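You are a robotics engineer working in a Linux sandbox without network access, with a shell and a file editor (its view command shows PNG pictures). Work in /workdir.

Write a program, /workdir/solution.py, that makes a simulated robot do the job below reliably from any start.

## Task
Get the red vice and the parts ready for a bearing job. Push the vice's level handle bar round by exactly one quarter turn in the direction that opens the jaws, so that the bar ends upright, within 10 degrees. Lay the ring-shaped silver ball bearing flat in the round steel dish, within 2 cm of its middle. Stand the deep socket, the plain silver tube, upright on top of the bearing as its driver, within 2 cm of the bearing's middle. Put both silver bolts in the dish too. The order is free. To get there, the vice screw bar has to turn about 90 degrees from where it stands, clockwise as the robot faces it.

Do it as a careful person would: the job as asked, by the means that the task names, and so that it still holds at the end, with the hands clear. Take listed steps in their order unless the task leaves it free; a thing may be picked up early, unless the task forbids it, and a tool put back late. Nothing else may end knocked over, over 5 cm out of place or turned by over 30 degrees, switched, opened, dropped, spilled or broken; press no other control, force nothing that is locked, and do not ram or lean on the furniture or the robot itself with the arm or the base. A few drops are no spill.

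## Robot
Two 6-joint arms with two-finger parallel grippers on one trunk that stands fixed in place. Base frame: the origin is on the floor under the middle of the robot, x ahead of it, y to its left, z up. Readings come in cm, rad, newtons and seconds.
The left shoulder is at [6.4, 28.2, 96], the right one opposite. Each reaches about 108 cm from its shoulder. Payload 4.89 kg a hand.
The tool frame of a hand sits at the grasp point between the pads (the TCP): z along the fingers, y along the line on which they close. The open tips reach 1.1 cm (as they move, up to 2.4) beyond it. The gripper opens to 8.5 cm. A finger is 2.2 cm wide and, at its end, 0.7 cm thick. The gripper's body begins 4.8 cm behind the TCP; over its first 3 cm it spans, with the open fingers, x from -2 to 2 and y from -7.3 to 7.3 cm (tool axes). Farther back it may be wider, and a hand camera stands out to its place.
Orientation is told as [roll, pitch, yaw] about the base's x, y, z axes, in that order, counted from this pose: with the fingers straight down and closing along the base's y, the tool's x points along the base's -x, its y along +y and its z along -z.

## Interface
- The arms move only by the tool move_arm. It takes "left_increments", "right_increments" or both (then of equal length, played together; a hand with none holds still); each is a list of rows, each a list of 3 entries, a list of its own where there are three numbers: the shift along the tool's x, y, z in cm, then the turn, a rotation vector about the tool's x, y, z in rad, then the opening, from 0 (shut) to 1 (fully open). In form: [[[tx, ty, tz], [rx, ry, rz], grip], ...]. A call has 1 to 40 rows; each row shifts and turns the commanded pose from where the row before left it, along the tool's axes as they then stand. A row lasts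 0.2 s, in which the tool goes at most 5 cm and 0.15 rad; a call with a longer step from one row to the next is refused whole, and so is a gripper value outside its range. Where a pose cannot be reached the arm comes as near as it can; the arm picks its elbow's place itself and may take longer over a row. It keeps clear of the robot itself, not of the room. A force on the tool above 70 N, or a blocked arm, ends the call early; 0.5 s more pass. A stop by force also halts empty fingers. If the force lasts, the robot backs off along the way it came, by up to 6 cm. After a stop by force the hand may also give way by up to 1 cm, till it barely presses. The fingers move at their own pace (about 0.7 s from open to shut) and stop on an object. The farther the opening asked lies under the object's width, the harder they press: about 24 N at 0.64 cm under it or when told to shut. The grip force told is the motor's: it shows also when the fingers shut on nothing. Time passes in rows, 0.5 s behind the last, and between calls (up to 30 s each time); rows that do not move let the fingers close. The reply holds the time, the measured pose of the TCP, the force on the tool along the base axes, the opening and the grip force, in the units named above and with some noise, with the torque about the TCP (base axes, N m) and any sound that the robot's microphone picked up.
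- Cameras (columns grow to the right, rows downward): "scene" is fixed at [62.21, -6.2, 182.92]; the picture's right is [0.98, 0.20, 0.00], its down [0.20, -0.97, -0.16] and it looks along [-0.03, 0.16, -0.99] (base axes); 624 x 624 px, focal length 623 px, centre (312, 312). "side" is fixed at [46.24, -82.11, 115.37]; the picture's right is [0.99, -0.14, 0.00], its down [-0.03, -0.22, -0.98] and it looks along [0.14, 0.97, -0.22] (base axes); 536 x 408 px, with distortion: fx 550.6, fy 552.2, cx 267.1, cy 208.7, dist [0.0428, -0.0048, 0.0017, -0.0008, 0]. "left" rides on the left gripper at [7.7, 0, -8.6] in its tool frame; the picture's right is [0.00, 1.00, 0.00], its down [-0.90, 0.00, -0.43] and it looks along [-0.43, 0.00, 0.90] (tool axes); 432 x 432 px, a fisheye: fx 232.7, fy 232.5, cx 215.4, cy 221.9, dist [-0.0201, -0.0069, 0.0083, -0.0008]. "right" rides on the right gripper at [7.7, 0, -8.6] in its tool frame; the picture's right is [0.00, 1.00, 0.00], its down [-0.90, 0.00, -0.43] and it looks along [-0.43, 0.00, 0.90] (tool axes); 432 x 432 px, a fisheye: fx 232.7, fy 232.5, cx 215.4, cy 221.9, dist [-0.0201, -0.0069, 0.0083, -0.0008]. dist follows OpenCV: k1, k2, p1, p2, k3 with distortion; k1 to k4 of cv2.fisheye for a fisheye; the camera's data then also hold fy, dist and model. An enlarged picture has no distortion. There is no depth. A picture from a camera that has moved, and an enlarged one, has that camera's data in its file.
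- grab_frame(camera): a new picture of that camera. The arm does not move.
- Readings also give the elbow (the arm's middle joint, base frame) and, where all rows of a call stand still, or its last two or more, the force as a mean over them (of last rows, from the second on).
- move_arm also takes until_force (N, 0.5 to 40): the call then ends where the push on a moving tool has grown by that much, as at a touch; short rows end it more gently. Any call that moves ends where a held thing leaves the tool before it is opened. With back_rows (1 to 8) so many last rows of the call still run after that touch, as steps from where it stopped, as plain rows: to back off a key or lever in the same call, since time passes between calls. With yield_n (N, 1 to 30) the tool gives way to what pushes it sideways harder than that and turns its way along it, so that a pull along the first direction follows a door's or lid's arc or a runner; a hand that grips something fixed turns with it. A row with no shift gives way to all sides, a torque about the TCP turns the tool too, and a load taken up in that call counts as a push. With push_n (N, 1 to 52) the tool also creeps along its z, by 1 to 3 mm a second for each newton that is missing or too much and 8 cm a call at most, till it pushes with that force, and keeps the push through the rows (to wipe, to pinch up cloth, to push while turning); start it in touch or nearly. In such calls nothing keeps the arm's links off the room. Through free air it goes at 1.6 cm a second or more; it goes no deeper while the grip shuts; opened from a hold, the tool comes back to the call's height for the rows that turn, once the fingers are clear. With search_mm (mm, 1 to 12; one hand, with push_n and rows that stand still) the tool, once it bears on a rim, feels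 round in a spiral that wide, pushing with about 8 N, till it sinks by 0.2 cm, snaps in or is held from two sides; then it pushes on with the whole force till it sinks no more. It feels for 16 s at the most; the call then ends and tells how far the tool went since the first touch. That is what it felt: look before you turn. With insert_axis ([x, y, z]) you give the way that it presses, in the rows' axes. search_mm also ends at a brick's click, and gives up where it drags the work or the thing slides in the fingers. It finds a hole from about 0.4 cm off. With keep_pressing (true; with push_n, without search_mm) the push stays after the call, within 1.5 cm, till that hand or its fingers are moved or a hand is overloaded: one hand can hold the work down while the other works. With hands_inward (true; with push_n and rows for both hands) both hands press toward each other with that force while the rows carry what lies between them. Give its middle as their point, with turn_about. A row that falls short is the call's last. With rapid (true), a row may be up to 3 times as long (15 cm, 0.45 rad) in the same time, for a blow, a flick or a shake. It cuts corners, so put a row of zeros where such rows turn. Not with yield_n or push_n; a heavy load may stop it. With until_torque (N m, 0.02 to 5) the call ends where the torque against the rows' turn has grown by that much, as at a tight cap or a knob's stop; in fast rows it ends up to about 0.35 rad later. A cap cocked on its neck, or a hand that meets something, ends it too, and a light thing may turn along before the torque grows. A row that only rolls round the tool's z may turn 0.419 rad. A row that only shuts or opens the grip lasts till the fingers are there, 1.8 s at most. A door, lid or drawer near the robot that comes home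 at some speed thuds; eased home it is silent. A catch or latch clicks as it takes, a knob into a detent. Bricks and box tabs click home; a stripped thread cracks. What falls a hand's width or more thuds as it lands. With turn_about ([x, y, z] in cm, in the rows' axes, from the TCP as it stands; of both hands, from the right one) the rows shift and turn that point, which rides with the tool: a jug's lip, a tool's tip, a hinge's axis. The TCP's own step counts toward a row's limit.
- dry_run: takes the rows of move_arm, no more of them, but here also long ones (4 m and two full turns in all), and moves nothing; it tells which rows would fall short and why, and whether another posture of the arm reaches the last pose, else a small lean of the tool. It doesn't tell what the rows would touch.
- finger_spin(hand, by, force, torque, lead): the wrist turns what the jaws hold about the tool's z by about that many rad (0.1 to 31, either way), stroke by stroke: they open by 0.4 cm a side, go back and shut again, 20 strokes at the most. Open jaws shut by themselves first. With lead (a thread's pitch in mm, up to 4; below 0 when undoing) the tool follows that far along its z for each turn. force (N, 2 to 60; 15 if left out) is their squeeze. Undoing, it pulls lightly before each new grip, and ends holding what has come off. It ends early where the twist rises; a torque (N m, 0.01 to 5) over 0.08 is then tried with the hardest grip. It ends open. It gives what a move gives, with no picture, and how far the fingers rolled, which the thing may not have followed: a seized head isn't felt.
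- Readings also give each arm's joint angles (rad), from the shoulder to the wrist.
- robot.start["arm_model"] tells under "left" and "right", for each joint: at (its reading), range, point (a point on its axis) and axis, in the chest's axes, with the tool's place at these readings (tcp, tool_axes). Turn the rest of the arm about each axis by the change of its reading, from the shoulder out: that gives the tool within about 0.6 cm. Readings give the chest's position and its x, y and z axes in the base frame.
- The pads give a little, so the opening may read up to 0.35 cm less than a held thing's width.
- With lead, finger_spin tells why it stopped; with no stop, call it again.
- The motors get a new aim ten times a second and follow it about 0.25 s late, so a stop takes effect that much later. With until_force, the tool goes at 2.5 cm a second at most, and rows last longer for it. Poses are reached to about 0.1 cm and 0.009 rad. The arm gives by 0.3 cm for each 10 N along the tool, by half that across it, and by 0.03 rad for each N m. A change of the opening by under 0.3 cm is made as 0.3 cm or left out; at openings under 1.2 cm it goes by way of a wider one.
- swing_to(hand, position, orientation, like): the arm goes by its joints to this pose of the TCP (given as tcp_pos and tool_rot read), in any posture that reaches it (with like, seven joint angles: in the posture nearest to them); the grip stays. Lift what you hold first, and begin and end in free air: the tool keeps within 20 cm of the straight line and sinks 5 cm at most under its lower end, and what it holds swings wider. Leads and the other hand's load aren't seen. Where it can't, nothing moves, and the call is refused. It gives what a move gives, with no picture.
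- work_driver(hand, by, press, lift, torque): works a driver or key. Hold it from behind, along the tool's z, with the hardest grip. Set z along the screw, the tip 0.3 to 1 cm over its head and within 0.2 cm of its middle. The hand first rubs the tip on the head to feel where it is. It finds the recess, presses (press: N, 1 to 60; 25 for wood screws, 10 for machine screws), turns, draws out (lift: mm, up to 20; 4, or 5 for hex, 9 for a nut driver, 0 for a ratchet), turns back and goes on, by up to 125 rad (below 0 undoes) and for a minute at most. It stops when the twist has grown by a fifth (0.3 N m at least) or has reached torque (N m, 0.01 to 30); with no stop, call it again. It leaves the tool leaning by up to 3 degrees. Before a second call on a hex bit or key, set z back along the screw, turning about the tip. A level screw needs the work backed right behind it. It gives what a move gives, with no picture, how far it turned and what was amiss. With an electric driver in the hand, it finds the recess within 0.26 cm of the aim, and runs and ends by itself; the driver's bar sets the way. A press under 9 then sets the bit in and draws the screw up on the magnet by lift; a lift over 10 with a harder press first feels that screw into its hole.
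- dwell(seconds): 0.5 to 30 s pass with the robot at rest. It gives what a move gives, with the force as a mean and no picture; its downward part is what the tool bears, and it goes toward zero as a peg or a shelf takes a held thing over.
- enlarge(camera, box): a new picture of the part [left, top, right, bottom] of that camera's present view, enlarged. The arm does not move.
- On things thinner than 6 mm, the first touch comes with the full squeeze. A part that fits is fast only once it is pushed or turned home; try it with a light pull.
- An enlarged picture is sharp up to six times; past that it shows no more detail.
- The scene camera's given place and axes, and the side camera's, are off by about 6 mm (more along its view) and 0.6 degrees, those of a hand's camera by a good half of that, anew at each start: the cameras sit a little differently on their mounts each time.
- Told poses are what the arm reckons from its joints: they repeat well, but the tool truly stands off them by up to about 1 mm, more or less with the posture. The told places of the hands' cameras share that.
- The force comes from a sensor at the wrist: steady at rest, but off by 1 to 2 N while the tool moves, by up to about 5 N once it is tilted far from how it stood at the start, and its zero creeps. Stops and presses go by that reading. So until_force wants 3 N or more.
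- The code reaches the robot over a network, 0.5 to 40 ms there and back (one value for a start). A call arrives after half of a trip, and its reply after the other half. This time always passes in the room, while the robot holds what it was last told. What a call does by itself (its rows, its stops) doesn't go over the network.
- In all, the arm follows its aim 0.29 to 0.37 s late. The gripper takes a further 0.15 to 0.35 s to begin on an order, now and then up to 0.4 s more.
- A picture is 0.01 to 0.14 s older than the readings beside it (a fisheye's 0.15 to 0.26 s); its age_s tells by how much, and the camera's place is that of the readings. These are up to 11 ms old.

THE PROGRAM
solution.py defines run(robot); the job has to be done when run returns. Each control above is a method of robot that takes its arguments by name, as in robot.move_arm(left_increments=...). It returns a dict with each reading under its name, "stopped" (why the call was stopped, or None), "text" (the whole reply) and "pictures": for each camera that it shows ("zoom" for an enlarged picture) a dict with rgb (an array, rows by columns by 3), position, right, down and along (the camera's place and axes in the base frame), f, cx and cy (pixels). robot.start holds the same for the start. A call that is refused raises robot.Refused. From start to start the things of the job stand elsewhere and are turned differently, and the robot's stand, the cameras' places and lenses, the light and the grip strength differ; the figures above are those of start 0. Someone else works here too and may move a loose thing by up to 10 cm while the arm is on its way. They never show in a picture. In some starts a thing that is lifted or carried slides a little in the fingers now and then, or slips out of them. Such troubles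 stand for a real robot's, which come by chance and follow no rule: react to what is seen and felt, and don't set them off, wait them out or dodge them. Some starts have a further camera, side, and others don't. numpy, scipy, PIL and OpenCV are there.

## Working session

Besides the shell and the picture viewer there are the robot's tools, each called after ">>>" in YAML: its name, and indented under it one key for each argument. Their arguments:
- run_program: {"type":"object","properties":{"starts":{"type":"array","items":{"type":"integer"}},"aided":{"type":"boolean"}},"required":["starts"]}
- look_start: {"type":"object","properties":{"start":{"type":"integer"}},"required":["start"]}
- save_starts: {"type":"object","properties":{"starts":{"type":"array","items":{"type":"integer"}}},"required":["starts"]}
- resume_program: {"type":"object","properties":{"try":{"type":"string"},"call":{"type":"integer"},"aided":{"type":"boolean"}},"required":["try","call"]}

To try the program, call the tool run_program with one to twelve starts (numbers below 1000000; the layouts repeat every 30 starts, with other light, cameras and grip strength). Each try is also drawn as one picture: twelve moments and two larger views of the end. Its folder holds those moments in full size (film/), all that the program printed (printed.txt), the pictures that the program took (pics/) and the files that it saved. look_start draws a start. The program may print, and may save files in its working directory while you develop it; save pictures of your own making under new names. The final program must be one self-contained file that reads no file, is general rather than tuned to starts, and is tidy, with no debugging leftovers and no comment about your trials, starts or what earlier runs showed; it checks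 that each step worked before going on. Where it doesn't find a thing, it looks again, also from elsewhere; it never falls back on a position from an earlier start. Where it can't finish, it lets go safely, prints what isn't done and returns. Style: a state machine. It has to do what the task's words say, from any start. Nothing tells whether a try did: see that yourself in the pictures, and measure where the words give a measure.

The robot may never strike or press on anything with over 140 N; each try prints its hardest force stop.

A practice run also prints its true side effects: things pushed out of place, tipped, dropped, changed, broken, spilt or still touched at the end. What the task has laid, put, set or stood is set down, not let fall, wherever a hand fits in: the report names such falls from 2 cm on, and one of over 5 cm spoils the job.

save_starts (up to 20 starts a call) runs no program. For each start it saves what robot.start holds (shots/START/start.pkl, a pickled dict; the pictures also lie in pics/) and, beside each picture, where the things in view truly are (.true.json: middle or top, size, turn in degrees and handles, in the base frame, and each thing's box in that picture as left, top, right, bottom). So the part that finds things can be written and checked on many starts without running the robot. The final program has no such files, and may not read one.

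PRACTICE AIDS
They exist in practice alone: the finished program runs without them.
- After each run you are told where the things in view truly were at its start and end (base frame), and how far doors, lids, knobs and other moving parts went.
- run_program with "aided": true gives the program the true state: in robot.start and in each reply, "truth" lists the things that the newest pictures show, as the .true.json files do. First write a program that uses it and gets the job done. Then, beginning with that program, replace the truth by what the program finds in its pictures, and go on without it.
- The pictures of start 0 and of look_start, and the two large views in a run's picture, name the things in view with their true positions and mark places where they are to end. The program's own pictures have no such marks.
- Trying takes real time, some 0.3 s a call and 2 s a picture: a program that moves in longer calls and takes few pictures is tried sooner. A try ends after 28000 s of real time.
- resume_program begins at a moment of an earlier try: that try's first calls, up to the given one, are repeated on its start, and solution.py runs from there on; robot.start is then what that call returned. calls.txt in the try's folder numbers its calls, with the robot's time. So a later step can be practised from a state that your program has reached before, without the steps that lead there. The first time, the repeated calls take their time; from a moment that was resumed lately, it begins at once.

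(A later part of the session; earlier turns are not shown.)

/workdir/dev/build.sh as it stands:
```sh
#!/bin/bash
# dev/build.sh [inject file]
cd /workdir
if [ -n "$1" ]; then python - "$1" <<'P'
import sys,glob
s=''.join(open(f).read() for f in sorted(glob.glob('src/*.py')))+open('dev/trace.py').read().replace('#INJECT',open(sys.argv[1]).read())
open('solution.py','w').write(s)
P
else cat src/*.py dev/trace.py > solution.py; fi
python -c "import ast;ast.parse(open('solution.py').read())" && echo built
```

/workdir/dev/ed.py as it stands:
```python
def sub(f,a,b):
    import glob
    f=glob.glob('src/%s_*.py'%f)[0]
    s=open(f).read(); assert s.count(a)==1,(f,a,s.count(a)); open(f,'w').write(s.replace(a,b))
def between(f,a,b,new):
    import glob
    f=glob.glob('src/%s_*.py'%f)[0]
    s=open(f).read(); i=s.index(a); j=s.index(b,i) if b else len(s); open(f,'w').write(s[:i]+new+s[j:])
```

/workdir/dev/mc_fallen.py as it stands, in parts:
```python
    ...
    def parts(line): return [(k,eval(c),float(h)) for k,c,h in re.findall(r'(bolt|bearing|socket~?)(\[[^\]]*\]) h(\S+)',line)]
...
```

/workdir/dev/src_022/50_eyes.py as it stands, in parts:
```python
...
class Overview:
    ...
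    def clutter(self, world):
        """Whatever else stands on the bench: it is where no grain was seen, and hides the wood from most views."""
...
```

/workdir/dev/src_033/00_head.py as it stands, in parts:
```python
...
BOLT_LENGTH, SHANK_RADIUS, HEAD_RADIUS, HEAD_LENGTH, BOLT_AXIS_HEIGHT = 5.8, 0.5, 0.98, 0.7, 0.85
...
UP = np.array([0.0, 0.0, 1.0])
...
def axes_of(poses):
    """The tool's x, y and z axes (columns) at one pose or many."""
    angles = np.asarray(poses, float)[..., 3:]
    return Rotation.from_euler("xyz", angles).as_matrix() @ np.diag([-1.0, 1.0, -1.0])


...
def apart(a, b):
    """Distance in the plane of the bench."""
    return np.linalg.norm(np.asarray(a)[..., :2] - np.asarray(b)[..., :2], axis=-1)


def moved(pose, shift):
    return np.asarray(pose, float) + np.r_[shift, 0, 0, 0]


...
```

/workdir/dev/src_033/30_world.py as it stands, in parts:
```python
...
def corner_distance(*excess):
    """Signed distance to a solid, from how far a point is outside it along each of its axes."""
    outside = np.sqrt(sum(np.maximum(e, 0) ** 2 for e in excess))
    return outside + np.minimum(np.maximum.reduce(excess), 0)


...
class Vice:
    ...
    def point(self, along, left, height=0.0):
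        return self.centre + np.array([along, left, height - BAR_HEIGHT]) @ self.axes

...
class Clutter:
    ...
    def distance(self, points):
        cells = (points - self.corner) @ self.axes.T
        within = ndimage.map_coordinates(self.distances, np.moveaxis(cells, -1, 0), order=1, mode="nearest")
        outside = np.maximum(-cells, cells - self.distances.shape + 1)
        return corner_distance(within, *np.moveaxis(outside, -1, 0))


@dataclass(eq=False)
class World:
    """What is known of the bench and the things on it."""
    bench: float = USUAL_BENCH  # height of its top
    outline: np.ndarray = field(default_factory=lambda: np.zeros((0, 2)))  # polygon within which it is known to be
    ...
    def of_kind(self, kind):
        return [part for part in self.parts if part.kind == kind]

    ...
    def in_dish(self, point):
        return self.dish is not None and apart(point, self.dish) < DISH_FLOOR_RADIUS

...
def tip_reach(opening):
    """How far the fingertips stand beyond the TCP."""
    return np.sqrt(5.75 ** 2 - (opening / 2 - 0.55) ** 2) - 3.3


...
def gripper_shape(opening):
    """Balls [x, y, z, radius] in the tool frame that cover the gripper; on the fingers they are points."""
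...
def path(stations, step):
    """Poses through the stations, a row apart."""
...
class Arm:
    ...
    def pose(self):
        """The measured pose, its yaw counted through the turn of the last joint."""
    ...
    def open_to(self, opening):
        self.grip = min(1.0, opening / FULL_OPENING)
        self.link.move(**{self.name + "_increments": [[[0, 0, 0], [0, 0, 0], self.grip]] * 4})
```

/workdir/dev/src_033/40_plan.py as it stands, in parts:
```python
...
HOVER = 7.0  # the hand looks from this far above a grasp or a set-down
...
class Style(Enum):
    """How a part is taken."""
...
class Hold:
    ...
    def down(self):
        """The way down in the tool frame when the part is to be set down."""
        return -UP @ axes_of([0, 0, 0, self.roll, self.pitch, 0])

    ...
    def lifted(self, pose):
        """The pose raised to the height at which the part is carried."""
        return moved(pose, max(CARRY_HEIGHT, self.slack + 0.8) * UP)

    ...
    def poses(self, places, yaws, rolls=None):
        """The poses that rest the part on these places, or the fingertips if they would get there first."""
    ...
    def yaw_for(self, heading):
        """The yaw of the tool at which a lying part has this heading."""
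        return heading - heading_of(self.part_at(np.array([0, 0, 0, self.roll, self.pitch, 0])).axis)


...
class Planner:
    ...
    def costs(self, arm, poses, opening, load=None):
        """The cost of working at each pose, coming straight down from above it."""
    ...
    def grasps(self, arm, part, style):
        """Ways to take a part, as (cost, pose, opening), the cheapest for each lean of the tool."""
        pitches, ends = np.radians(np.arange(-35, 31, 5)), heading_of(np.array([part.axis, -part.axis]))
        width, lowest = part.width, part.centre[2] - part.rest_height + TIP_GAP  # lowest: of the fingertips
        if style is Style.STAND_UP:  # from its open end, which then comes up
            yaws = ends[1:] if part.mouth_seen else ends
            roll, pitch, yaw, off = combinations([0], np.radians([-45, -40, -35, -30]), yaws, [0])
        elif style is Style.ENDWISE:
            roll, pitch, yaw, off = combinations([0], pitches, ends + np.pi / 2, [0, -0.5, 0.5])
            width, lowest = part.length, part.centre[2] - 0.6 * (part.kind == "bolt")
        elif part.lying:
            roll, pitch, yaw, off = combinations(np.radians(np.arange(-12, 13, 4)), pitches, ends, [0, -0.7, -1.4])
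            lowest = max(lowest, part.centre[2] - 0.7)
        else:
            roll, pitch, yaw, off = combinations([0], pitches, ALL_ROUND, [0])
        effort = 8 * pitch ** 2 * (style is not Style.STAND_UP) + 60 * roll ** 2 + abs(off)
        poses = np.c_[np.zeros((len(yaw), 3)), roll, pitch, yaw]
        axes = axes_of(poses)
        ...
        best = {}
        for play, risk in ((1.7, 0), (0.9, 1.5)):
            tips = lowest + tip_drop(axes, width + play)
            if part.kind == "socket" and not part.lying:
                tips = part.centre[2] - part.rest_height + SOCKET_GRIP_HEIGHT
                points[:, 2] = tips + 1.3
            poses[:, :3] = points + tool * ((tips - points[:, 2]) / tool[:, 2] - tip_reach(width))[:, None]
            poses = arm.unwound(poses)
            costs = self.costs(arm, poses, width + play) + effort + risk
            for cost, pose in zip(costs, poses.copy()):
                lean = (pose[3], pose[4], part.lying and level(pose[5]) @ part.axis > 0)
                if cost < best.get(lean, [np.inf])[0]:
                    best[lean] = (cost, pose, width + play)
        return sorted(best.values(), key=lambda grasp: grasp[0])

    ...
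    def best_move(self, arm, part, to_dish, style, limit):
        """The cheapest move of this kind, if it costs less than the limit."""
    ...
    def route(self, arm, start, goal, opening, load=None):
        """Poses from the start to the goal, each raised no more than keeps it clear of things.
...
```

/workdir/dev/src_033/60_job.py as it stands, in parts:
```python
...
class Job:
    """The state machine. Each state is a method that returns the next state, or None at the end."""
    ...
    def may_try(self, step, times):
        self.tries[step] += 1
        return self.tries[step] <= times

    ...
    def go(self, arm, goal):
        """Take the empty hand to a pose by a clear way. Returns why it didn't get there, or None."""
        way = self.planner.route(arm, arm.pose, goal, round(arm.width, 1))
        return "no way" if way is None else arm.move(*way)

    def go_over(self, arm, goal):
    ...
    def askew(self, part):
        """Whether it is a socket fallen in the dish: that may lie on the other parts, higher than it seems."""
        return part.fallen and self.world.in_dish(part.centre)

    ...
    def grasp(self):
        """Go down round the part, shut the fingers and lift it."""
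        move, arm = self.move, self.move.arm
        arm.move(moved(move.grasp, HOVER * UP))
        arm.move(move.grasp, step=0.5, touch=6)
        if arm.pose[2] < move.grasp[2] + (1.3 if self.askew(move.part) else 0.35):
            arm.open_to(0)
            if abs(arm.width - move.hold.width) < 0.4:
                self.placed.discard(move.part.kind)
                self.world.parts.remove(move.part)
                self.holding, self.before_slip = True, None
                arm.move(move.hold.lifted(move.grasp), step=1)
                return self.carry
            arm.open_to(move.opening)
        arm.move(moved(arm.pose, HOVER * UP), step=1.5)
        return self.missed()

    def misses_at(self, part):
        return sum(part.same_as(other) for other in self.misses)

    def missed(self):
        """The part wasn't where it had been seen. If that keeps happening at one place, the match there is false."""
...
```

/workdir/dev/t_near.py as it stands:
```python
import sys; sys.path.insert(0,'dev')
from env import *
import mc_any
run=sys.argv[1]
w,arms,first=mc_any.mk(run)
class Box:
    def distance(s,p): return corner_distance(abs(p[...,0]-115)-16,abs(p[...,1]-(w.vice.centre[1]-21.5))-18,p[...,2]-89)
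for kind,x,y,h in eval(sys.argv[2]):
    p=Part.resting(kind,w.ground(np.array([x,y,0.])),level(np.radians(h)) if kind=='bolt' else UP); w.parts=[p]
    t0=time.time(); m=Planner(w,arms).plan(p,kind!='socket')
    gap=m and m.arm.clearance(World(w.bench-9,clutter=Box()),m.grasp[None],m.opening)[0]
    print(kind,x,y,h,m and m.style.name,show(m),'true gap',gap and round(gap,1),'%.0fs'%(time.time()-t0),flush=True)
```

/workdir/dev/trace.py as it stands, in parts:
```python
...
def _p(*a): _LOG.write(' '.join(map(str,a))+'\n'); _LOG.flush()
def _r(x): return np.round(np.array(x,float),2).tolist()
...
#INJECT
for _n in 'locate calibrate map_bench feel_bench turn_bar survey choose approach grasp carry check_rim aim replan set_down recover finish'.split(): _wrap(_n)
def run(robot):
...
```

```bash
cd /workdir; python - <<'P'
import sys; sys.path.insert(0,'dev')
from ed import *
sub('30','''        return corner_distance(within, *np.moveaxis(outside, -1, 0))
''','''        return corner_distance(within, *np.moveaxis(outside, -1, 0))

    def grow_near(self, point):
        """Let it reach a little farther out round about a point."""
        cells = self.corner + np.moveaxis(np.indices(self.distances.shape), 0, -1) @ self.axes
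        self.distances -= 0.8 * (apart(cells, point) < 10)
''')
sub('60','''        """Take the empty hand to a pose by a clear way. Returns why it didn't get there, or None."""
        way = self.planner.route(arm, arm.pose, goal, round(arm.width, 1))
        return "no way" if way is None else arm.move(*way)
''','''        """Take the empty hand to a pose by a clear way, gently where that ends with a descent among things.
        Returns why it didn't get there, or None."""
        way = self.planner.route(arm, arm.pose, goal, round(arm.width, 1))
        if way is None:
            return "no way"
        if way[-2][2] < goal[2] + 0.5:
            return arm.move(*way)
        return arm.move(*way[:-1]) or arm.move(goal, step=0.5, touch=8)
''')
between('60','''        if arm.pose[2] < move.grasp[2] + (1.3 if self.askew''','''    def misses_at(self''','''        if arm.pose[2] > move.grasp[2] + (1.3 if self.askew(move.part) else 0.35):
            return self.back_off
        arm.open_to(0)
        if abs(arm.width - move.hold.width) > 0.4:
            arm.open_to(move.opening)
            arm.move(moved(arm.pose, HOVER * UP), step=1.5)
            return self.missed()
        self.placed.discard(move.part.kind)
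        self.world.parts.remove(move.part)
        self.holding, self.before_slip = True, None
        arm.move(move.hold.lifted(move.grasp), step=1)
        return self.carry

    def back_off(self):
        """The hand met something on its way down. Clutter that is close by reaches farther than it was mapped."""
        move, arm, shape = self.move, self.move.arm, gripper_shape(self.move.opening)
        points = arm.pose[:3] + shape[:, :3] @ axes_of(arm.pose).T
        gaps = self.world.clutter.distance(points) - shape[:, 3]
        arm.move(moved(arm.pose, HOVER * UP), step=1.5)
        if gaps.min() > 1.5 or self.world.in_dish(move.part.centre):
            return self.missed()
        self.world.clutter.grow_near(points[gaps.argmin()])
        self.planner.failures.append(move.grasp)
        return self.survey

''')
P
sed -i "s/approach grasp carry/approach grasp back_off carry/" dev/trace.py
cat > dev/inj_scale.py <<'P'
_choose=Job.choose
def _inj_choose(self):
    w=self.world; stage=getattr(self,'inj',0)
    if stage==0:
        self.inj=1; rng=np.random.default_rng(int(abs(w.dish[0]*1000)))
        part=max(w.of_kind('bolt'),key=lambda p:p.score)
        place=np.array([[rng.uniform(95.6,96.6),w.vice.centre[1]-rng.uniform(20,28),w.bench]]); h=rng.uniform(-100,-70)
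        old=Planner.bench_places
        Planner.bench_places=lambda s,arm,hold,near:(hold.poses(np.tile(place,(2,1)),hold.yaw_for(np.radians([h,h+180]))),0)
        moves=[m for m in (self.planner.best_move(arm,part,False,Style.ENDWISE,np.inf) for arm in self.arms) if m]
        Planner.bench_places=old; self.shrink=rng.random()<.6
        _p('INJ',_r(place),h,len(moves),'shrink',self.shrink)
        if moves:
            self.move=min(moves,key=lambda m:m.cost); return self.approach
    if stage==1:
        self.inj=2
        if self.shrink:
            c=w.clutter; cells=c.corner+np.moveaxis(np.indices(c.distances.shape),0,-1)@c.axes
            solid=(c.distances<0)&~((cells[...,0]>94)&(cells[...,0]<101.3)&(cells[...,1]<w.vice.centre[1]-5))
            c.distances=ndimage.distance_transform_edt(~solid)-.5
    return _choose(self)
Job.choose=_inj_choose
P
dev/build.sh dev/inj_scale.py
```

```text
built
```

>>> run_program:
  starts: [324,330,342,344,346,348,351,355]
  aided: true

```text
start 324: the program ran to its end; ended at 503 s after 256 calls; force stops 0; side effects: none; picture: runs/039_start324/film.png
truly, at the start (base frame, cm): vice screw bar middle [55.0, 12.0, 84.6], turned to 0.0 degrees (shut 0.0, open 200.0); ball bearing race middle [84.3, -1.2, 80.6], turned -66.0 degrees; steel parts dish middle [91.6, 27.7, 82.1], turned 159.0 degrees; deep socket middle [61.9, -19.2, 83.0], turned 0.0 degrees; bolt middle [81.2, -26.0, 80.9], turned -65.0 degrees; bolt middle [87.9, -13.6, 80.9], turned -100.0 degrees; bench grinder plug middle [64.9, 29.5, 88.5], turned 90.0 degrees; vice jaw middle [62.5, 12.0, 87.0], slid to 0.0 (shut 0.0, open 8.0); bench grinder cord middle [71.3, 33.9, 81.2]; bench grinder wheels middle [83.0, 50.0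, 92.5], turned to 0.0 degrees (shut 0.0, open 180.0)
truly, at the end (base frame, cm): vice screw bar middle [54.8, 12.0, 84.6], turned to 90.0 degrees (shut 0.0, open 200.0); ball bearing race middle [91.7, 27.8, 82.0], turned -107.0 degrees; steel parts dish middle [91.6, 27.7, 82.1], turned 159.0 degrees; deep socket middle [91.7, 27.9, 85.6], turned -5.0 degrees; bolt middle [93.2, 24.7, 81.9], turned 16.0 degrees; bolt middle [91.6, 31.4, 82.3], turned 179.0 degrees; bench grinder plug middle [64.9, 29.5, 88.5], turned 90.0 degrees
truly, parts that move: vice screw bar turns from 0 (shut) to 200 (open) degrees: 0 at the start, 0 to 90 on the way, 90 at the end; vice jaw slides from 0 (shut) to 80 (open) mm: 0 at the start, 0 to 1.5 on the way, 1.5 at the end; bench grinder wheels turns from 0 (shut) to 180 (open) degrees: 0 at the start, 0 to 0 on the way, 0 at the end; shop scale tare button slides from 0 (shut) to 2 (open) mm: -0 at the start, -0 to -0 on the way, -0 at the end
The job is done.

start 330: the program ran to its end; ended at 344 s after 174 calls; force stops 0; side effects: none; picture: runs/039_start330/film.png
truly, at the start (base frame, cm): vice screw bar middle [55.0, 12.0, 84.6], turned to 0.0 degrees (shut 0.0, open 200.0); ball bearing race middle [68.1, -7.2, 80.6], turned 40.0 degrees; steel parts dish middle [83.2, 12.7, 82.1], turned 3.0 degrees; deep socket middle [67.8, -16.7, 83.0], turned -99.0 degrees; bolt middle [83.9, -11.2, 80.9], turned 125.0 degrees; bolt middle [90.3, -2.1, 80.9], turned 108.0 degrees; vice jaw middle [62.5, 12.0, 87.0], slid to 0.0 (shut 0.0, open 8.0); bench grinder plug middle [64.8, 29.5, 88.5], turned 90.0 degrees; bench grinder cord middle [71.3, 33.9, 81.2]
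truly, at the end (base frame, cm): vice screw bar middle [54.8, 12.0, 84.6], turned to 91.2 degrees (shut 0.0, open 200.0); ball bearing race middle [83.2, 12.6, 82.0], turned 84.0 degrees; steel parts dish middle [83.2, 12.7, 82.1], turned 3.0 degrees; deep socket middle [83.1, 12.5, 85.6], turned -100.0 degrees; bolt middle [79.8, 12.5, 82.3], turned 88.0 degrees; bolt middle [86.8, 13.5, 82.3], turned 105.0 degrees; bench grinder plug middle [64.8, 29.5, 88.5], turned 90.0 degrees
truly, parts that move: vice screw bar turns from 0 (shut) to 200 (open) degrees: 0 at the start, 0 to 91.2 on the way, 91.2 at the end; vice jaw slides from 0 (shut) to 80 (open) mm: 0 at the start, 0 to 1.5 on the way, 1.5 at the end; bench grinder wheels turns from 0 (shut) to 180 (open) degrees: 0 at the start, 0 to 0 on the way, 0 at the end; shop scale tare button slides from 0 (shut) to 2 (open) mm: -0 at the start, -0 to -0 on the way, -0 at the end
The job is done.

start 342: the program ran to its end; ended at 355 s after 180 calls; force stops 0; side effects: none; picture: runs/039_start342/film.png
truly, at the start (base frame, cm): vice screw bar middle [55.0, 17.0, 84.6], turned to 0.0 degrees (shut 0.0, open 200.0); ball bearing race middle [82.7, -0.5, 80.6], turned 178.0 degrees; steel parts dish middle [87.9, 26.2, 82.1], turned 113.0 degrees; deep socket middle [71.7, -22.6, 83.0], turned -142.0 degrees; bolt middle [71.0, 3.9, 80.9], turned 179.0 degrees; bolt middle [74.1, -10.0, 80.9], turned 145.0 degrees; bench grinder plug middle [64.8, 34.5, 88.5], turned 90.0 degrees; bench grinder cord middle [71.3, 38.9, 81.2]; bench grinder wheels middle [83.0, 55.0, 92.5], turned to 0.0 degrees (shut 0.0, open 180.0); vice jaw middle [62.5, 17.0, 87.0], slid to 0.0 (shut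 0.0, open 8.0)
truly, at the end (base frame, cm): vice screw bar middle [54.8, 17.0, 84.6], turned to 90.7 degrees (shut 0.0, open 200.0); ball bearing race middle [88.0, 26.2, 82.0], turned -93.0 degrees; steel parts dish middle [87.9, 26.2, 82.1], turned 113.0 degrees; deep socket middle [87.9, 26.4, 85.6], turned -142.0 degrees; bolt middle [86.4, 23.1, 82.3], turned 150.0 degrees; bolt middle [89.9, 29.4, 82.3], turned 150.0 degrees; bench grinder plug middle [64.8, 34.5, 88.5], turned 90.0 degrees
truly, parts that move: vice screw bar turns from 0 (shut) to 200 (open) degrees: 0 at the start, 0 to 90.7 on the way, 90.7 at the end; bench grinder wheels turns from 0 (shut) to 180 (open) degrees: 0 at the start, 0 to 0 on the way, 0 at the end; vice jaw slides from 0 (shut) to 80 (open) mm: 0 at the start, 0 to 1.5 on the way, 1.5 at the end; shop scale tare button slides from 0 (shut) to 2 (open) mm: -0 at the start, -0 to -0 on the way, -0 at the end
The job is done.

start 344: the program ran to its end; ended at 386 s after 194 calls; force stops 0; side effects: none; picture: runs/039_start344/film.png
truly, at the start (base frame, cm): vice screw bar middle [55.0, 7.0, 84.6], turned to 0.0 degrees (shut 0.0, open 200.0); ball bearing race middle [63.8, -13.4, 80.6], turned 58.0 degrees; steel parts dish middle [86.2, 14.1, 82.1], turned -22.0 degrees; deep socket middle [79.8, -8.9, 83.0], turned -86.0 degrees; bolt middle [71.4, -10.3, 80.9], turned -100.0 degrees; bolt middle [75.9, -2.4, 80.9], turned 76.0 degrees; bench grinder plug middle [64.8, 24.5, 88.5], turned 90.0 degrees; vice jaw middle [62.5, 7.0, 87.0], slid to 0.0 (shut 0.0, open 8.0); bench grinder cord middle [71.3, 28.9, 81.2]; bench grinder wheels middle [83.0, 45.0, 92.5], turned to 0.0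 degrees (shut 0.0, open 180.0)
truly, at the end (base frame, cm): vice screw bar middle [54.8, 7.0, 84.6], turned to 91.1 degrees (shut 0.0, open 200.0); ball bearing race middle [86.3, 14.1, 82.0], turned 118.0 degrees; steel parts dish middle [86.2, 14.1, 82.1], turned -22.0 degrees; deep socket middle [86.2, 14.1, 85.6], turned -88.0 degrees; bolt middle [82.6, 13.1, 82.3], turned -75.0 degrees; bolt middle [89.5, 15.2, 81.9], turned 99.0 degrees; bench grinder plug middle [64.8, 24.5, 88.5], turned 90.0 degrees
truly, parts that move: vice screw bar turns from 0 (shut) to 200 (open) degrees: 0 at the start, 0 to 91.1 on the way, 91.1 at the end; vice jaw slides from 0 (shut) to 80 (open) mm: 0 at the start, 0 to 1.5 on the way, 1.5 at the end; bench grinder wheels turns from 0 (shut) to 180 (open) degrees: 0 at the start, 0 to 0 on the way, 0 at the end; shop scale tare button slides from 0 (shut) to 2 (open) mm: -0 at the start, -0 to -0 on the way, -0 at the end
The job is done.

start 346: the program ran to its end; ended at 362 s after 183 calls; force stops 0; side effects: none; picture: runs/039_start346/film.png
truly, at the start (base frame, cm): vice screw bar middle [55.0, 12.0, 84.6], turned to 0.0 degrees (shut 0.0, open 200.0); ball bearing race middle [77.7, -12.6, 80.6], turned 159.0 degrees; steel parts dish middle [95.8, 25.2, 82.1], turned -114.0 degrees; deep socket middle [83.0, -0.9, 83.0], turned -26.0 degrees; bolt middle [88.8, 8.1, 80.9], turned 170.0 degrees; bolt middle [86.8, -19.4, 80.9], turned 147.0 degrees; bench grinder plug middle [64.9, 29.5, 88.5], turned 90.0 degrees; bench grinder cord middle [71.3, 33.9, 81.2]; vice jaw middle [62.5, 12.0, 87.0], slid to 0.0 (shut 0.0, open 8.0); bench grinder wheels middle [83.0, 50.0, 92.5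], turned to 0.0 degrees (shut 0.0, open 180.0)
truly, at the end (base frame, cm): vice screw bar middle [54.8, 12.0, 84.6], turned to 89.0 degrees (shut 0.0, open 200.0); ball bearing race middle [95.9, 25.2, 82.0], turned -111.0 degrees; steel parts dish middle [95.8, 25.2, 82.1], turned -114.0 degrees; deep socket middle [95.8, 25.2, 85.6], turned 19.0 degrees; bolt middle [94.8, 22.0, 82.3], turned 149.0 degrees; bolt middle [95.1, 29.4, 82.3], turned -170.0 degrees; bench grinder plug middle [64.9, 29.5, 88.5], turned 90.0 degrees
truly, parts that move: vice screw bar turns from 0 (shut) to 200 (open) degrees: 0 at the start, 0 to 89 on the way, 89 at the end; vice jaw slides from 0 (shut) to 80 (open) mm: 0 at the start, 0 to 1.5 on the way, 1.5 at the end; bench grinder wheels turns from 0 (shut) to 180 (open) degrees: 0 at the start, 0 to 0 on the way, 0 at the end; shop scale tare button slides from 0 (shut) to 2 (open) mm: -0 at the start, -0 to -0 on the way, -0 at the end
The job is done.

start 348: the program ran to its end; ended at 586 s after 267 calls; force stops 0; side effects: none; picture: runs/039_start348/film.png
truly, at the start (base frame, cm): vice screw bar middle [55.0, 12.0, 84.6], turned to 0.0 degrees (shut 0.0, open 200.0); ball bearing race middle [90.1, -3.0, 80.6], turned -60.0 degrees; steel parts dish middle [88.1, 25.1, 82.1], turned 120.0 degrees; deep socket middle [71.0, -24.9, 83.0], turned -150.0 degrees; bolt middle [65.1, -8.5, 80.9], turned -170.0 degrees; bolt middle [92.9, -22.1, 80.9], turned -5.0 degrees; bench grinder plug middle [64.9, 29.5, 88.5], turned 90.0 degrees; vice jaw middle [62.5, 12.0, 87.0], slid to 0.0 (shut 0.0, open 8.0); bench grinder cord middle [71.3, 33.9, 81.2]; bench grinder wheels middle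 [83.0, 50.0, 92.5], turned to 0.0 degrees (shut 0.0, open 180.0)
truly, at the end (base frame, cm): vice screw bar middle [54.8, 12.0, 84.6], turned to 90.6 degrees (shut 0.0, open 200.0); ball bearing race middle [88.1, 25.1, 82.0], turned 15.0 degrees; steel parts dish middle [88.1, 25.1, 82.1], turned 120.0 degrees; deep socket middle [88.0, 25.1, 85.6], turned -158.0 degrees; bolt middle [90.1, 28.2, 82.3], turned 150.0 degrees; bolt middle [86.1, 21.8, 82.3], turned -31.0 degrees; bench grinder plug middle [64.9, 29.5, 88.5], turned 90.0 degrees
truly, parts that move: vice screw bar turns from 0 (shut) to 200 (open) degrees: 0 at the start, 0 to 90.6 on the way, 90.6 at the end; vice jaw slides from 0 (shut) to 80 (open) mm: 0 at the start, 0 to 1.5 on the way, 1.5 at the end; bench grinder wheels turns from 0 (shut) to 180 (open) degrees: 0 at the start, 0 to 0 on the way, 0 at the end; shop scale tare button slides from 0 (shut) to 2 (open) mm: -0 at the start, -0 to -0 on the way, -0 at the end
The job is done.

start 351: the program ran to its end; ended at 346 s after 184 calls; force stops 0; side effects: none; picture: runs/039_start351/film.png
truly, at the start (base frame, cm): vice screw bar middle [55.0, 7.0, 84.6], turned to 0.0 degrees (shut 0.0, open 200.0); ball bearing race middle [90.0, -27.4, 80.6], turned 26.0 degrees; steel parts dish middle [89.5, -10.5, 82.1], turned -179.0 degrees; deep socket middle [62.3, -8.1, 83.0], turned 140.0 degrees; bolt middle [75.8, -27.7, 80.9], turned -41.0 degrees; bolt middle [61.9, -19.3, 80.9], turned 67.0 degrees; vice jaw middle [62.5, 7.0, 87.0], slid to 0.0 (shut 0.0, open 8.0); bench grinder plug middle [64.8, 24.5, 88.5], turned 90.0 degrees; bench grinder cord middle [71.3, 28.9, 81.2]
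truly, at the end (base frame, cm): vice screw bar middle [54.8, 7.0, 84.6], turned to 91.3 degrees (shut 0.0, open 200.0); ball bearing race middle [89.6, -10.4, 82.0], turned -20.0 degrees; steel parts dish middle [89.5, -10.5, 82.1], turned -179.0 degrees; deep socket middle [89.6, -10.5, 85.6], turned 126.0 degrees; bolt middle [92.6, -13.2, 82.3], turned -137.0 degrees; bolt middle [86.6, -8.9, 82.3], turned 62.0 degrees; bench grinder plug middle [64.8, 24.5, 88.5], turned 90.0 degrees
truly, parts that move: vice screw bar turns from 0 (shut) to 200 (open) degrees: 0 at the start, 0 to 91.3 on the way, 91.3 at the end; vice jaw slides from 0 (shut) to 80 (open) mm: 0 at the start, 0 to 1.5 on the way, 1.5 at the end; bench grinder wheels turns from 0 (shut) to 180 (open) degrees: 0 at the start, 0 to 0 on the way, 0 at the end; shop scale tare button slides from 0 (shut) to 2 (open) mm: -0 at the start, -0 to -0 on the way, -0 at the end
The job is done.

start 355: the program ran to its end; ended at 376 s after 193 calls; force stops 0; side effects: none; picture: runs/039_start355/film.png
truly, at the start (base frame, cm): vice screw bar middle [55.0, 17.0, 84.6], turned to 0.0 degrees (shut 0.0, open 200.0); ball bearing race middle [94.1, 12.9, 80.6], turned -88.0 degrees; steel parts dish middle [90.3, 28.4, 82.1], turned -47.0 degrees; deep socket middle [74.0, 5.2, 83.0], turned 74.0 degrees; bolt middle [84.4, -19.2, 80.9], turned -37.0 degrees; bolt middle [83.1, -7.6, 80.9], turned 122.0 degrees; bench grinder plug middle [64.9, 34.5, 88.5], turned 90.0 degrees; vice jaw middle [62.5, 17.0, 87.0], slid to 0.0 (shut 0.0, open 8.0); bench grinder cord middle [71.3, 38.9, 81.2]; bench grinder wheels middle [83.0, 55.0, 92.5], turned to 0.0 degrees (shut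 0.0, open 180.0)
truly, at the end (base frame, cm): vice screw bar middle [54.8, 17.0, 84.6], turned to 89.9 degrees (shut 0.0, open 200.0); ball bearing race middle [90.2, 28.3, 82.0], turned -69.0 degrees; steel parts dish middle [90.3, 28.4, 82.1], turned -47.0 degrees; deep socket middle [90.4, 28.5, 85.6], turned 74.0 degrees; bolt middle [86.4, 27.7, 82.3], turned -97.0 degrees; bolt middle [93.5, 30.2, 82.3], turned 120.0 degrees; bench grinder plug middle [64.9, 34.5, 88.5], turned 90.0 degrees
truly, parts that move: vice screw bar turns from 0 (shut) to 200 (open) degrees: 0 at the start, 0 to 89.9 on the way, 89.9 at the end; vice jaw slides from 0 (shut) to 80 (open) mm: 0 at the start, 0 to 1.5 on the way, 1.5 at the end; bench grinder wheels turns from 0 (shut) to 180 (open) degrees: 0 at the start, 0 to 0 on the way, 0 at the end; shop scale tare button slides from 0 (shut) to 2 (open) mm: -0 at the start, -0 to -0 on the way, -0 at the end
The job is done.
```

```bash
cd /workdir; cp dev/solution_033.py solution.py; for d in runs/039_*; do echo $d; grep -E '^(INJ|choose|back_off|grasp>(back|surv)|approach>(surv|choose)|recover|finish|    EXC|    stop)' $d/log.txt | grep -v 'err \[-\?0\.[01][0-9]*, -\?0\.[01][0-9]*, [0-9.]*\] w \(0\.[09]\|1\.0\|3\.9\|4\.0\|2\.[45]\)' | cut -c1-200; done
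```

```text
runs/039_start324
INJ [[96.53, -10.96, 79.98]] -85.69178566101579 1 shrink False
choose>approach [129 cpu 31] right bolt[87.91, -13.8, 80.83] h77 s0.61 bench [86.86, -13.56, 82.43, 0.0, -0.35, -0.23] open 7.5 -> [95.45, -11.04, 82.43, 0.0, -0.35, 0.08] cost 1.9
grasp>survey [152 cpu 31] w 7.51
choose>approach [157 cpu 44] right bolt[88.51, -16.6, 80.83] h74 s0.58 bench [88.51, -16.6, 82.63, 0.0, 0.0, 1.29] open 2.7 -> [74.83, -7.7, 82.63, 0.0, 0.0, -0.63] cost 0.8
choose>approach [207 cpu 55] left bolt[81.21, -26.3, 80.83] h113 s0.57 DISH [80.47, -25.46, 83.1, 0.14, -0.44, -1.17] open 2.7 -> [89.36, 29.9, 84.41, 0.31, -0.44, 0.52] cost 3.9
    stop left stopped in row 9 (left hand): the held thing left the tool; the comman err [-4.78, -30.0, -2.2] w 0.0 F [0.6, -0.2, -0.5]
recover>survey [242 cpu 55] 
choose>approach [248 cpu 67] left bolt[75.14, -7.97, 80.83] h-33 s0.58 DISH [75.14, -7.97, 82.63, 0.0, 0.0, -0.58] open 2.7 -> [91.8, 30.84, 84.11, 0.21, 0.0, 0.0] cost 1.2
choose>approach [303 cpu 79] left bolt[85.12, -12.96, 80.83] h124 s0.51 DISH [84.82, -12.52, 82.83, 0.0, -0.26, -0.98] open 2.7 -> [92.96, 24.4, 84.23, 0.0, -0.26, 0.26] cost 3.0
choose>approach [356 cpu 101] left bearing[84.41, -1.3, 80.58] h0 s0.74 DISH [84.41, -1.3, 82.44, 0.0, 0.0, -0.52] open 5.7 -> [91.8, 27.71, 83.84, 0.0, 0.0, -1.31] cost 0.9
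choose>approach [415 cpu 124] left socket[61.93, -19.35, 82.98] h0 s0.76 DISH [61.93, -19.35, 84.58, 0.0, 0.0, -0.79] open 4.2 -> [91.85, 27.86, 87.18, 0.0, 0.0, -0.79] cost 0.1
choose>finish [484 cpu 144] 
finish>None [484 cpu 144] 
runs/039_start330
INJ [[96.26, -9.47, 79.97]] -95.59255629515339 1 shrink False
choose>approach [125 cpu 25] right bolt[89.96, -2.22, 80.82] h-69 s0.60 bench [89.24, -2.48, 82.45, 0.0, -0.44, 0.35] open 7.5 -> [95.5, -9.39, 82.45, 0.0, -0.44, -0.1] cost 2.2
grasp>survey [149 cpu 25] w 7.57
choose>approach [154 cpu 31] left bolt[90.31, 0.58, 80.82] h-69 s0.62 DISH [90.04, 0.88, 82.9, 0.07, -0.17, -1.22] open 2.7 -> [85.95, 13.73, 84.26, 0.21, -0.17, -1.31] cost 1.6
choose>approach [204 cpu 39] left bolt[83.61, -11.37, 80.82] h-53 s0.54 DISH [83.4, -11.09, 82.77, 0.0, -0.17, -0.93] open 2.7 -> [80.0, 12.93, 84.24, -0.21, -0.17, -1.57] cost 1.5
choose>approach [254 cpu 42] left bearing[67.96, -7.27, 80.57] h0 s0.71 DISH [67.96, -7.27, 82.43, 0.0, 0.0, -0.79] open 5.7 -> [83.09, 12.59, 83.83, 0.0, 0.0, 0.0] cost 0.6
choose>approach [294 cpu 45] left socket[67.61, -16.77, 82.97] h0 s0.80 DISH [67.61, -16.77, 84.57, 0.0, 0.0, -0.79] open 4.2 -> [83.09, 12.39, 87.17, 0.0, 0.0, -0.79] cost 0.0
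choose>finish [343 cpu 47] 
finish>None [343 cpu 47] 
runs/039_start342
INJ [[96.43, -4.47, 79.97]] -72.56341486987361 0 shrink True
choose>approach [125 cpu 33] left bolt[73.9, -9.98, 80.82] h-33 s0.62 DISH [73.9, -9.98, 82.62, 0.0, 0.0, -0.58] open 2.7 -> [89.49, 28.84, 84.1, 0.21, 0.0, -0.52] cost 1.2
choose>approach [181 cpu 41] left bolt[70.79, 3.87, 80.82] h0 s0.63 DISH [70.79, 3.87, 82.62, 0.0, 0.0, 0.0] open 2.7 -> [86.36, 23.43, 84.1, -0.21, 0.0, -0.52] cost 1.2
choose>approach [232 cpu 44] left bearing[82.6, -0.53, 80.57] h0 s0.79 DISH [82.6, -0.53, 82.43, 0.0, 0.0, -0.52] open 5.7 -> [87.92, 26.13, 83.83, 0.0, 0.0, 1.05] cost 0.6
choose>approach [272 cpu 46] left socket[71.54, -22.56, 82.97] h0 s0.73 DISH [71.41, -22.42, 84.54, 0.0, -0.17, -0.79] open 4.2 -> [87.84, 26.32, 87.14, 0.0, -0.17, -0.79] cost 0.3
choose>finish [351 cpu 69] 
finish>None [355 cpu 69] 
runs/039_start344
INJ [[96.14, -16.93, 79.96]] -88.67906333610547 1 shrink True
choose>approach [124 cpu 26] right bolt[75.66, -2.28, 80.81] h-103 s0.58 bench [76.23, -2.42, 82.41, 0.0, -0.35, 2.91] open 7.5 -> [95.55, -16.94, 82.41, 0.0, -0.35, 0.02] cost 4.6
    stop right stopped in row 26 (right hand): the held thing left the tool; the comm err [-0.46, 0.23, 7.08] w 0.0 F [-0.2, 0.8, 0.7]
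recover>survey [159 cpu 27] 
choose>approach [165 cpu 42] left bolt[71.27, -10.31, 80.81] h80 s0.51 DISH [71.24, -10.47, 82.69, 0.0, 0.09, -1.75] open 2.7 -> [83.14, 13.17, 84.17, -0.21, 0.09, -1.31] cost 1.3
choose>approach [221 cpu 50] right bolt[92.31, -16.75, 80.81] h180 s0.57 DISH [91.96, -16.75, 82.76, 0.0, -0.17, 0.0] open 2.7 -> [88.78, 14.53, 84.39, -0.42, -0.17, 1.83] cost 2.2
choose>approach [272 cpu 54] left bearing[63.72, -13.36, 80.56] h0 s0.77 DISH [63.72, -13.36, 82.42, 0.0, 0.0, -0.79] open 5.7 -> [86.1, 14.13, 83.82, 0.0, 0.0, 0.26] cost 1.0
    stop left stopped in row 11 (left hand): TOUCH; the commanded pose now lies on t err [0.01, -0.02, 1.4] w 3.89 F [-0.5, -0.1, 0.9]
choose>approach [312 cpu 56] left socket[79.66, -8.86, 82.96] h0 s0.76 DISH [79.58, -8.81, 84.55, 0.0, -0.09, -0.52] open 4.2 -> [86.02, 14.23, 87.15, 0.0, -0.09, -0.52] cost 0.2
choose>finish [382 cpu 75] 
finish>None [386 cpu 75] 
runs/039_start346
INJ [[95.62, -11.58, 79.94]] -88.0842946373912 1 shrink True
choose>approach [137 cpu 39] right bolt[88.93, 7.92, 80.79] h-7 s0.54 bench [88.84, 7.17, 82.42, 0.0, -0.44, 1.45] open 7.5 -> [94.86, -11.61, 82.42, 0.0, -0.44, 0.03] cost 1.7
grasp>survey [163 cpu 40] w 7.47
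choose>approach [169 cpu 47] left bolt[88.43, 1.26, 80.79] h6 s0.48 DISH [88.24, 1.38, 82.81, -0.07, -0.09, 0.12] open 2.7 -> [94.74, 21.83, 84.21, 0.0, -0.09, -0.52] cost 2.4
choose>approach [218 cpu 59] left bolt[86.91, -19.65, 80.79] h-30 s0.48 DISH [85.75, -19.18, 82.93, 0.07, -0.52, -0.52] open 2.7 -> [94.02, 28.07, 84.39, 0.42, -0.52, 0.0] cost 4.7
choose>approach [273 cpu 63] left bearing[77.83, -12.79, 80.54] h0 s0.71 DISH [77.35, -12.51, 82.61, 0.0, -0.26, -0.52] open 5.7 -> [95.65, 24.67, 84.01, 0.0, -0.26, 1.05] cost 1.7
choose>approach [315 cpu 66] left socket[83.13, -1.04, 82.94] h0 s0.78 DISH [82.97, -0.94, 84.51, 0.0, -0.17, -0.52] open 4.2 -> [95.84, 25.1, 87.11, 0.0, -0.17, 0.26] cost 0.4
choose>finish [362 cpu 68] 
finish>None [362 cpu 68] 
runs/039_start348
INJ [[95.97, -8.92, 79.95]] -90.12693365035719 1 shrink True
choose>approach [136 cpu 36] right bolt[65.02, -8.47, 80.8] h9 s0.61 bench [65.16, -9.22, 82.43, 0.0, -0.44, 1.75] open 7.5 -> [95.21, -8.92, 82.43, 0.0, -0.44, -0.0] cost 1.9
    stop right stopped in row 16 (right hand): TOUCH; the commanded pose now lies on  err [0.05, -0.02, 2.04] w 5.72 F [1.3, 0.1, 0.5]
choose>approach [180 cpu 51] right bolt[92.9, -21.96, 80.8] h177 s0.47 bench [92.9, -21.96, 82.6, 0.0, 0.0, -0.05] open 2.7 -> [76.17, -7.26, 82.6, 0.0, 0.0, -0.61] cost 0.8
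choose>approach [236 cpu 91] right bolt[95.77, -8.94, 80.8] h-90 s0.58 bench [95.29, -9.14, 83.05, 0.21, 0.09, -1.57] open 2.7 -> [70.0, -15.75, 83.05, 0.21, 0.09, -0.73] cost 4.7
    stop right stopped in row 8 (right hand): TOUCH; the commanded pose now lies on t err [0.06, -0.0, 4.62] w 2.72 F [-0.4, -0.1, 0.6]
grasp>back_off [290 cpu 92] w 2.72
back_off>survey [292 cpu 92] 
choose>approach [299 cpu 106] right bolt[95.77, -8.94, 80.8] h-90 s0.59 bench [95.27, -9.35, 83.12, -0.21, -0.17, 1.57] open 2.7 -> [70.15, -15.91, 83.12, -0.21, -0.17, 2.41] cost 7.8
    stop right stopped in row 8 (right hand): TOUCH; the commanded pose now lies on t err [-0.0, 0.03, 4.59] w 2.72 F [-0.3, -0.4, 0.2]
grasp>back_off [329 cpu 107] w 2.72
back_off>survey [331 cpu 107] 
choose>approach [337 cpu 116] right bolt[95.77, -8.94, 80.8] h-90 s0.59 bench [95.35, -8.94, 82.36, 0.0, -0.26, -0.0] open 7.5 -> [69.89, -15.58, 82.36, 0.0, -0.26, 0.84] cost 2.1
    stop right stopped in row 17 (right hand): TOUCH; the commanded pose now lies on  err [-0.0, -0.06, 2.07] w 5.72 F [0.4, -0.1, 0.7]
choose>approach [389 cpu 128] left bolt[76.24, -7.32, 80.8] h142 s0.42 DISH [76.24, -7.32, 82.6, 0.0, 0.0, -0.65] open 2.7 -> [86.52, 22.33, 84.08, -0.21, 0.0, -0.52] cost 1.2
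choose>approach [443 cpu 137] left bolt[70.11, -15.23, 80.8] h-43 s0.54 DISH [70.11, -15.23, 82.6, 0.0, 0.0, -0.75] open 2.7 -> [89.65, 27.75, 84.08, 0.21, 0.0, -0.52] cost 1.2
choose>approach [495 cpu 141] left bearing[90.04, -3.02, 80.55] h0 s0.64 DISH [89.56, -2.75, 82.62, 0.0, -0.26, -0.52] open 5.7 -> [87.69, 24.65, 84.02, 0.0, -0.26, 0.79] cost 1.1
choose>approach [535 cpu 143] left socket[70.97, -24.91, 82.95] h0 s0.76 DISH [70.84, -24.77, 84.52, 0.0, -0.17, -0.79] open 4.2 -> [87.95, 25.17, 87.12, 0.0, -0.17, -0.79] cost 0.3
    stop left stopped in row 6 (left hand): TOUCH; the commanded pose now lies on th err [-0.05, 0.06, 0.92] w 2.32 F [-0.1, 0.7, 1.3]
choose>finish [586 cpu 144] 
finish>None [586 cpu 144] 
runs/039_start351
INJ [[96.46, -13.98, 80.01]] -92.63037268082569 0 shrink False
choose>approach [137 cpu 46] right bolt[61.87, -19.25, 80.86] h-109 s0.48 DISH [61.82, -19.4, 82.74, 0.0, -0.09, 1.22] open 2.7 -> [86.84, -9.06, 84.22, 0.21, -0.09, 1.05] cost 1.3
choose>approach [188 cpu 57] right bolt[75.99, -27.82, 80.86] h140 s0.44 DISH [76.11, -27.92, 82.74, 0.0, -0.09, 2.44] open 2.7 -> [91.97, -13.07, 84.22, -0.21, -0.09, 0.79] cost 2.0
choose>approach [243 cpu 61] right bearing[90.19, -27.47, 80.61] h0 s0.56 DISH [90.19, -27.47, 82.47, 0.0, 0.0, 0.26] open 5.7 -> [89.61, -10.48, 83.87, 0.0, 0.0, -0.52] cost 0.6
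choose>approach [281 cpu 64] right socket[62.32, -8.1, 83.01] h0 s0.74 DISH [62.25, -8.16, 84.6, 0.0, -0.09, 0.79] open 4.2 -> [89.67, -10.42, 87.2, 0.0, -0.09, 0.52] cost 0.1
choose>finish [328 cpu 83] 
finish>None [328 cpu 83] 
runs/039_start355
INJ [[96.27, -4.13, 79.98]] -95.16184460963503 2 shrink True
choose>approach [130 cpu 29] right bolt[83.09, -7.76, 80.83] h-56 s0.61 bench [82.45, -8.18, 82.46, 0.0, -0.44, 0.58] open 7.5 -> [95.51, -4.06, 82.46, 0.0, -0.44, -0.09] cost 1.9
grasp>survey [155 cpu 30] w 7.52
choose>approach [160 cpu 40] left bolt[86.69, -2.86, 80.83] h-59 s0.65 DISH [86.48, -2.78, 82.85, 0.07, -0.09, -1.05] open 2.7 -> [93.03, 30.0, 84.21, 0.21, -0.09, -1.05] cost 1.4
choose>approach [213 cpu 51] left bolt[84.54, -19.36, 80.83] h142 s0.50 DISH [83.78, -18.79, 82.86, 0.0, -0.44, -0.65] open 2.7 -> [87.02, 28.44, 84.31, -0.21, -0.44, -1.57] cost 3.6
choose>approach [270 cpu 54] left bearing[94.3, 12.78, 80.58] h0 s0.78 DISH [93.74, 12.78, 82.65, 0.0, -0.26, -0.0] open 5.7 -> [89.92, 28.14, 84.05, 0.0, -0.26, 0.26] cost 1.5
choose>approach [311 cpu 57] left socket[74.04, 5.04, 82.98] h0 s0.75 DISH [74.04, 5.04, 84.58, 0.0, 0.0, -1.31] open 4.2 -> [90.45, 28.34, 87.18, 0.0, 0.0, -1.31] cost 0.1
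choose>finish [358 cpu 76] 
finish>None [358 cpu 76] 
```

```bash
cd /workdir; python - <<'P'
import sys; sys.path.insert(0,'dev')
from ed import *
sub('40','''part.centre[2] - 0.6 * (part.kind == "bolt")''','''part.centre[2] - 0.75 * (part.kind == "bolt")''')
sub('40','''            costs = self.costs(arm, poses, width + play) + effort + risk
''','''            costs = self.costs(arm, poses, width + play) + effort + risk
            if style is Style.ENDWISE and part.kind == "bolt":  # a finger has to reach past the middle of its thin end
                thin_end = part.centre + (SHANK_RADIUS - BOLT_AXIS_HEIGHT) * UP
                costs += 12 * np.maximum(0.2 - tip_reach(width) + ((thin_end - poses[:, :3]) * tool).sum(1), 0)
''')
P
cat > dev/inj_scale.py <<'P'
_choose=Job.choose
def _inj_choose(self):
    w=self.world; stage=getattr(self,'inj',0)
    if stage==0 and (any(p.centre[0]>95 for p in w.of_kind('bolt')) or not self.may_try('inj',3)): stage=1
    if stage==0:
        rng=np.random.default_rng(int(abs(w.dish[0]*1000))+self.tries['inj'])
        part=max(w.of_kind('bolt'),key=lambda p:p.score)
        for x in (96.4,96,95.6,95.2):
            place=np.array([[x,w.vice.centre[1]-rng.uniform(20,30),w.bench]]); h=rng.uniform(-100,-75)
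            old=Planner.bench_places
            Planner.bench_places=lambda s,arm,hold,near:(hold.poses(np.tile(place,(2,1)),hold.yaw_for(np.radians([h,h+180]))),0)
            moves=[m for m in (self.planner.best_move(arm,part,False,Style.ENDWISE,np.inf) for arm in self.arms) if m]
            Planner.bench_places=old
            if moves:
                _p('INJ',_r(place),h,len(moves))
                self.move=min(moves,key=lambda m:m.cost); return self.approach
    self.inj=2
    return _choose(self)
Job.choose=_inj_choose
P
timeout 300 python dev/t_near.py 038_start324 "[('bolt',96.4,-14.5,h) for h in (-71,109,-90,90)]+[('bolt',x,-14.5,-80) for x in (94,95.5,97,97.5)]"; dev/build.sh dev/inj_scale.py
```

```text
bolt 96.4 -14.5 -71 ACROSS right bench [94.86, -11.85, 83.13, 0.21, -0.61, -1.24] -> [74.1, -5.41, 83.13, 0.21, -0.61, -0.6] cost 9.0 true gap 0.2 6s
bolt 96.4 -14.5 109 ACROSS right bench [95.31, -13.18, 83.13, 0.21, -0.61, -1.24] -> [75.26, -6.21, 83.13, 0.21, -0.61, -0.6] cost 12.8 true gap -0.3 5s
bolt 96.4 -14.5 -90 ENDWISE right bench [96.21, -14.5, 82.32, 0.0, -0.44, -0.0] -> [76.81, -6.78, 82.32, 0.0, -0.44, 0.97] cost 3.0 true gap 1.2 4s
bolt 96.4 -14.5 90 ENDWISE right bench [96.21, -14.5, 82.32, 0.0, -0.44, -0.0] -> [76.81, -6.78, 82.32, 0.0, -0.44, 0.97] cost 3.0 true gap 1.2 4s
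bolt 94 -14.5 -80 ACROSS left DISH [93.01, -12.33, 83.13, 0.21, -0.61, -1.4] -> [89.08, 29.33, 84.38, 0.42, -0.61, 0.26] cost 8.4 true gap 1.5 6s
bolt 95.5 -14.5 -80 ENDWISE right bench [95.47, -14.51, 82.29, 0.0, -0.35, 0.17] -> [76.9, -6.65, 82.29, 0.0, -0.35, 0.97] cost 2.6 true gap 1.2 4s
bolt 97 -14.5 -80 ENDWISE right bench [96.32, -14.62, 82.32, 0.0, -0.44, 0.17] -> [76.53, -7.19, 82.32, 0.0, -0.44, 0.97] cost 5.5 true gap 0.3 4s
bolt 97.5 -14.5 -80 ENDWISE right bench [96.82, -14.62, 82.32, 0.0, -0.44, 0.17] -> [76.53, -7.19, 82.32, 0.0, -0.44, 0.97] cost 8.5 true gap -0.2 4s
built
```

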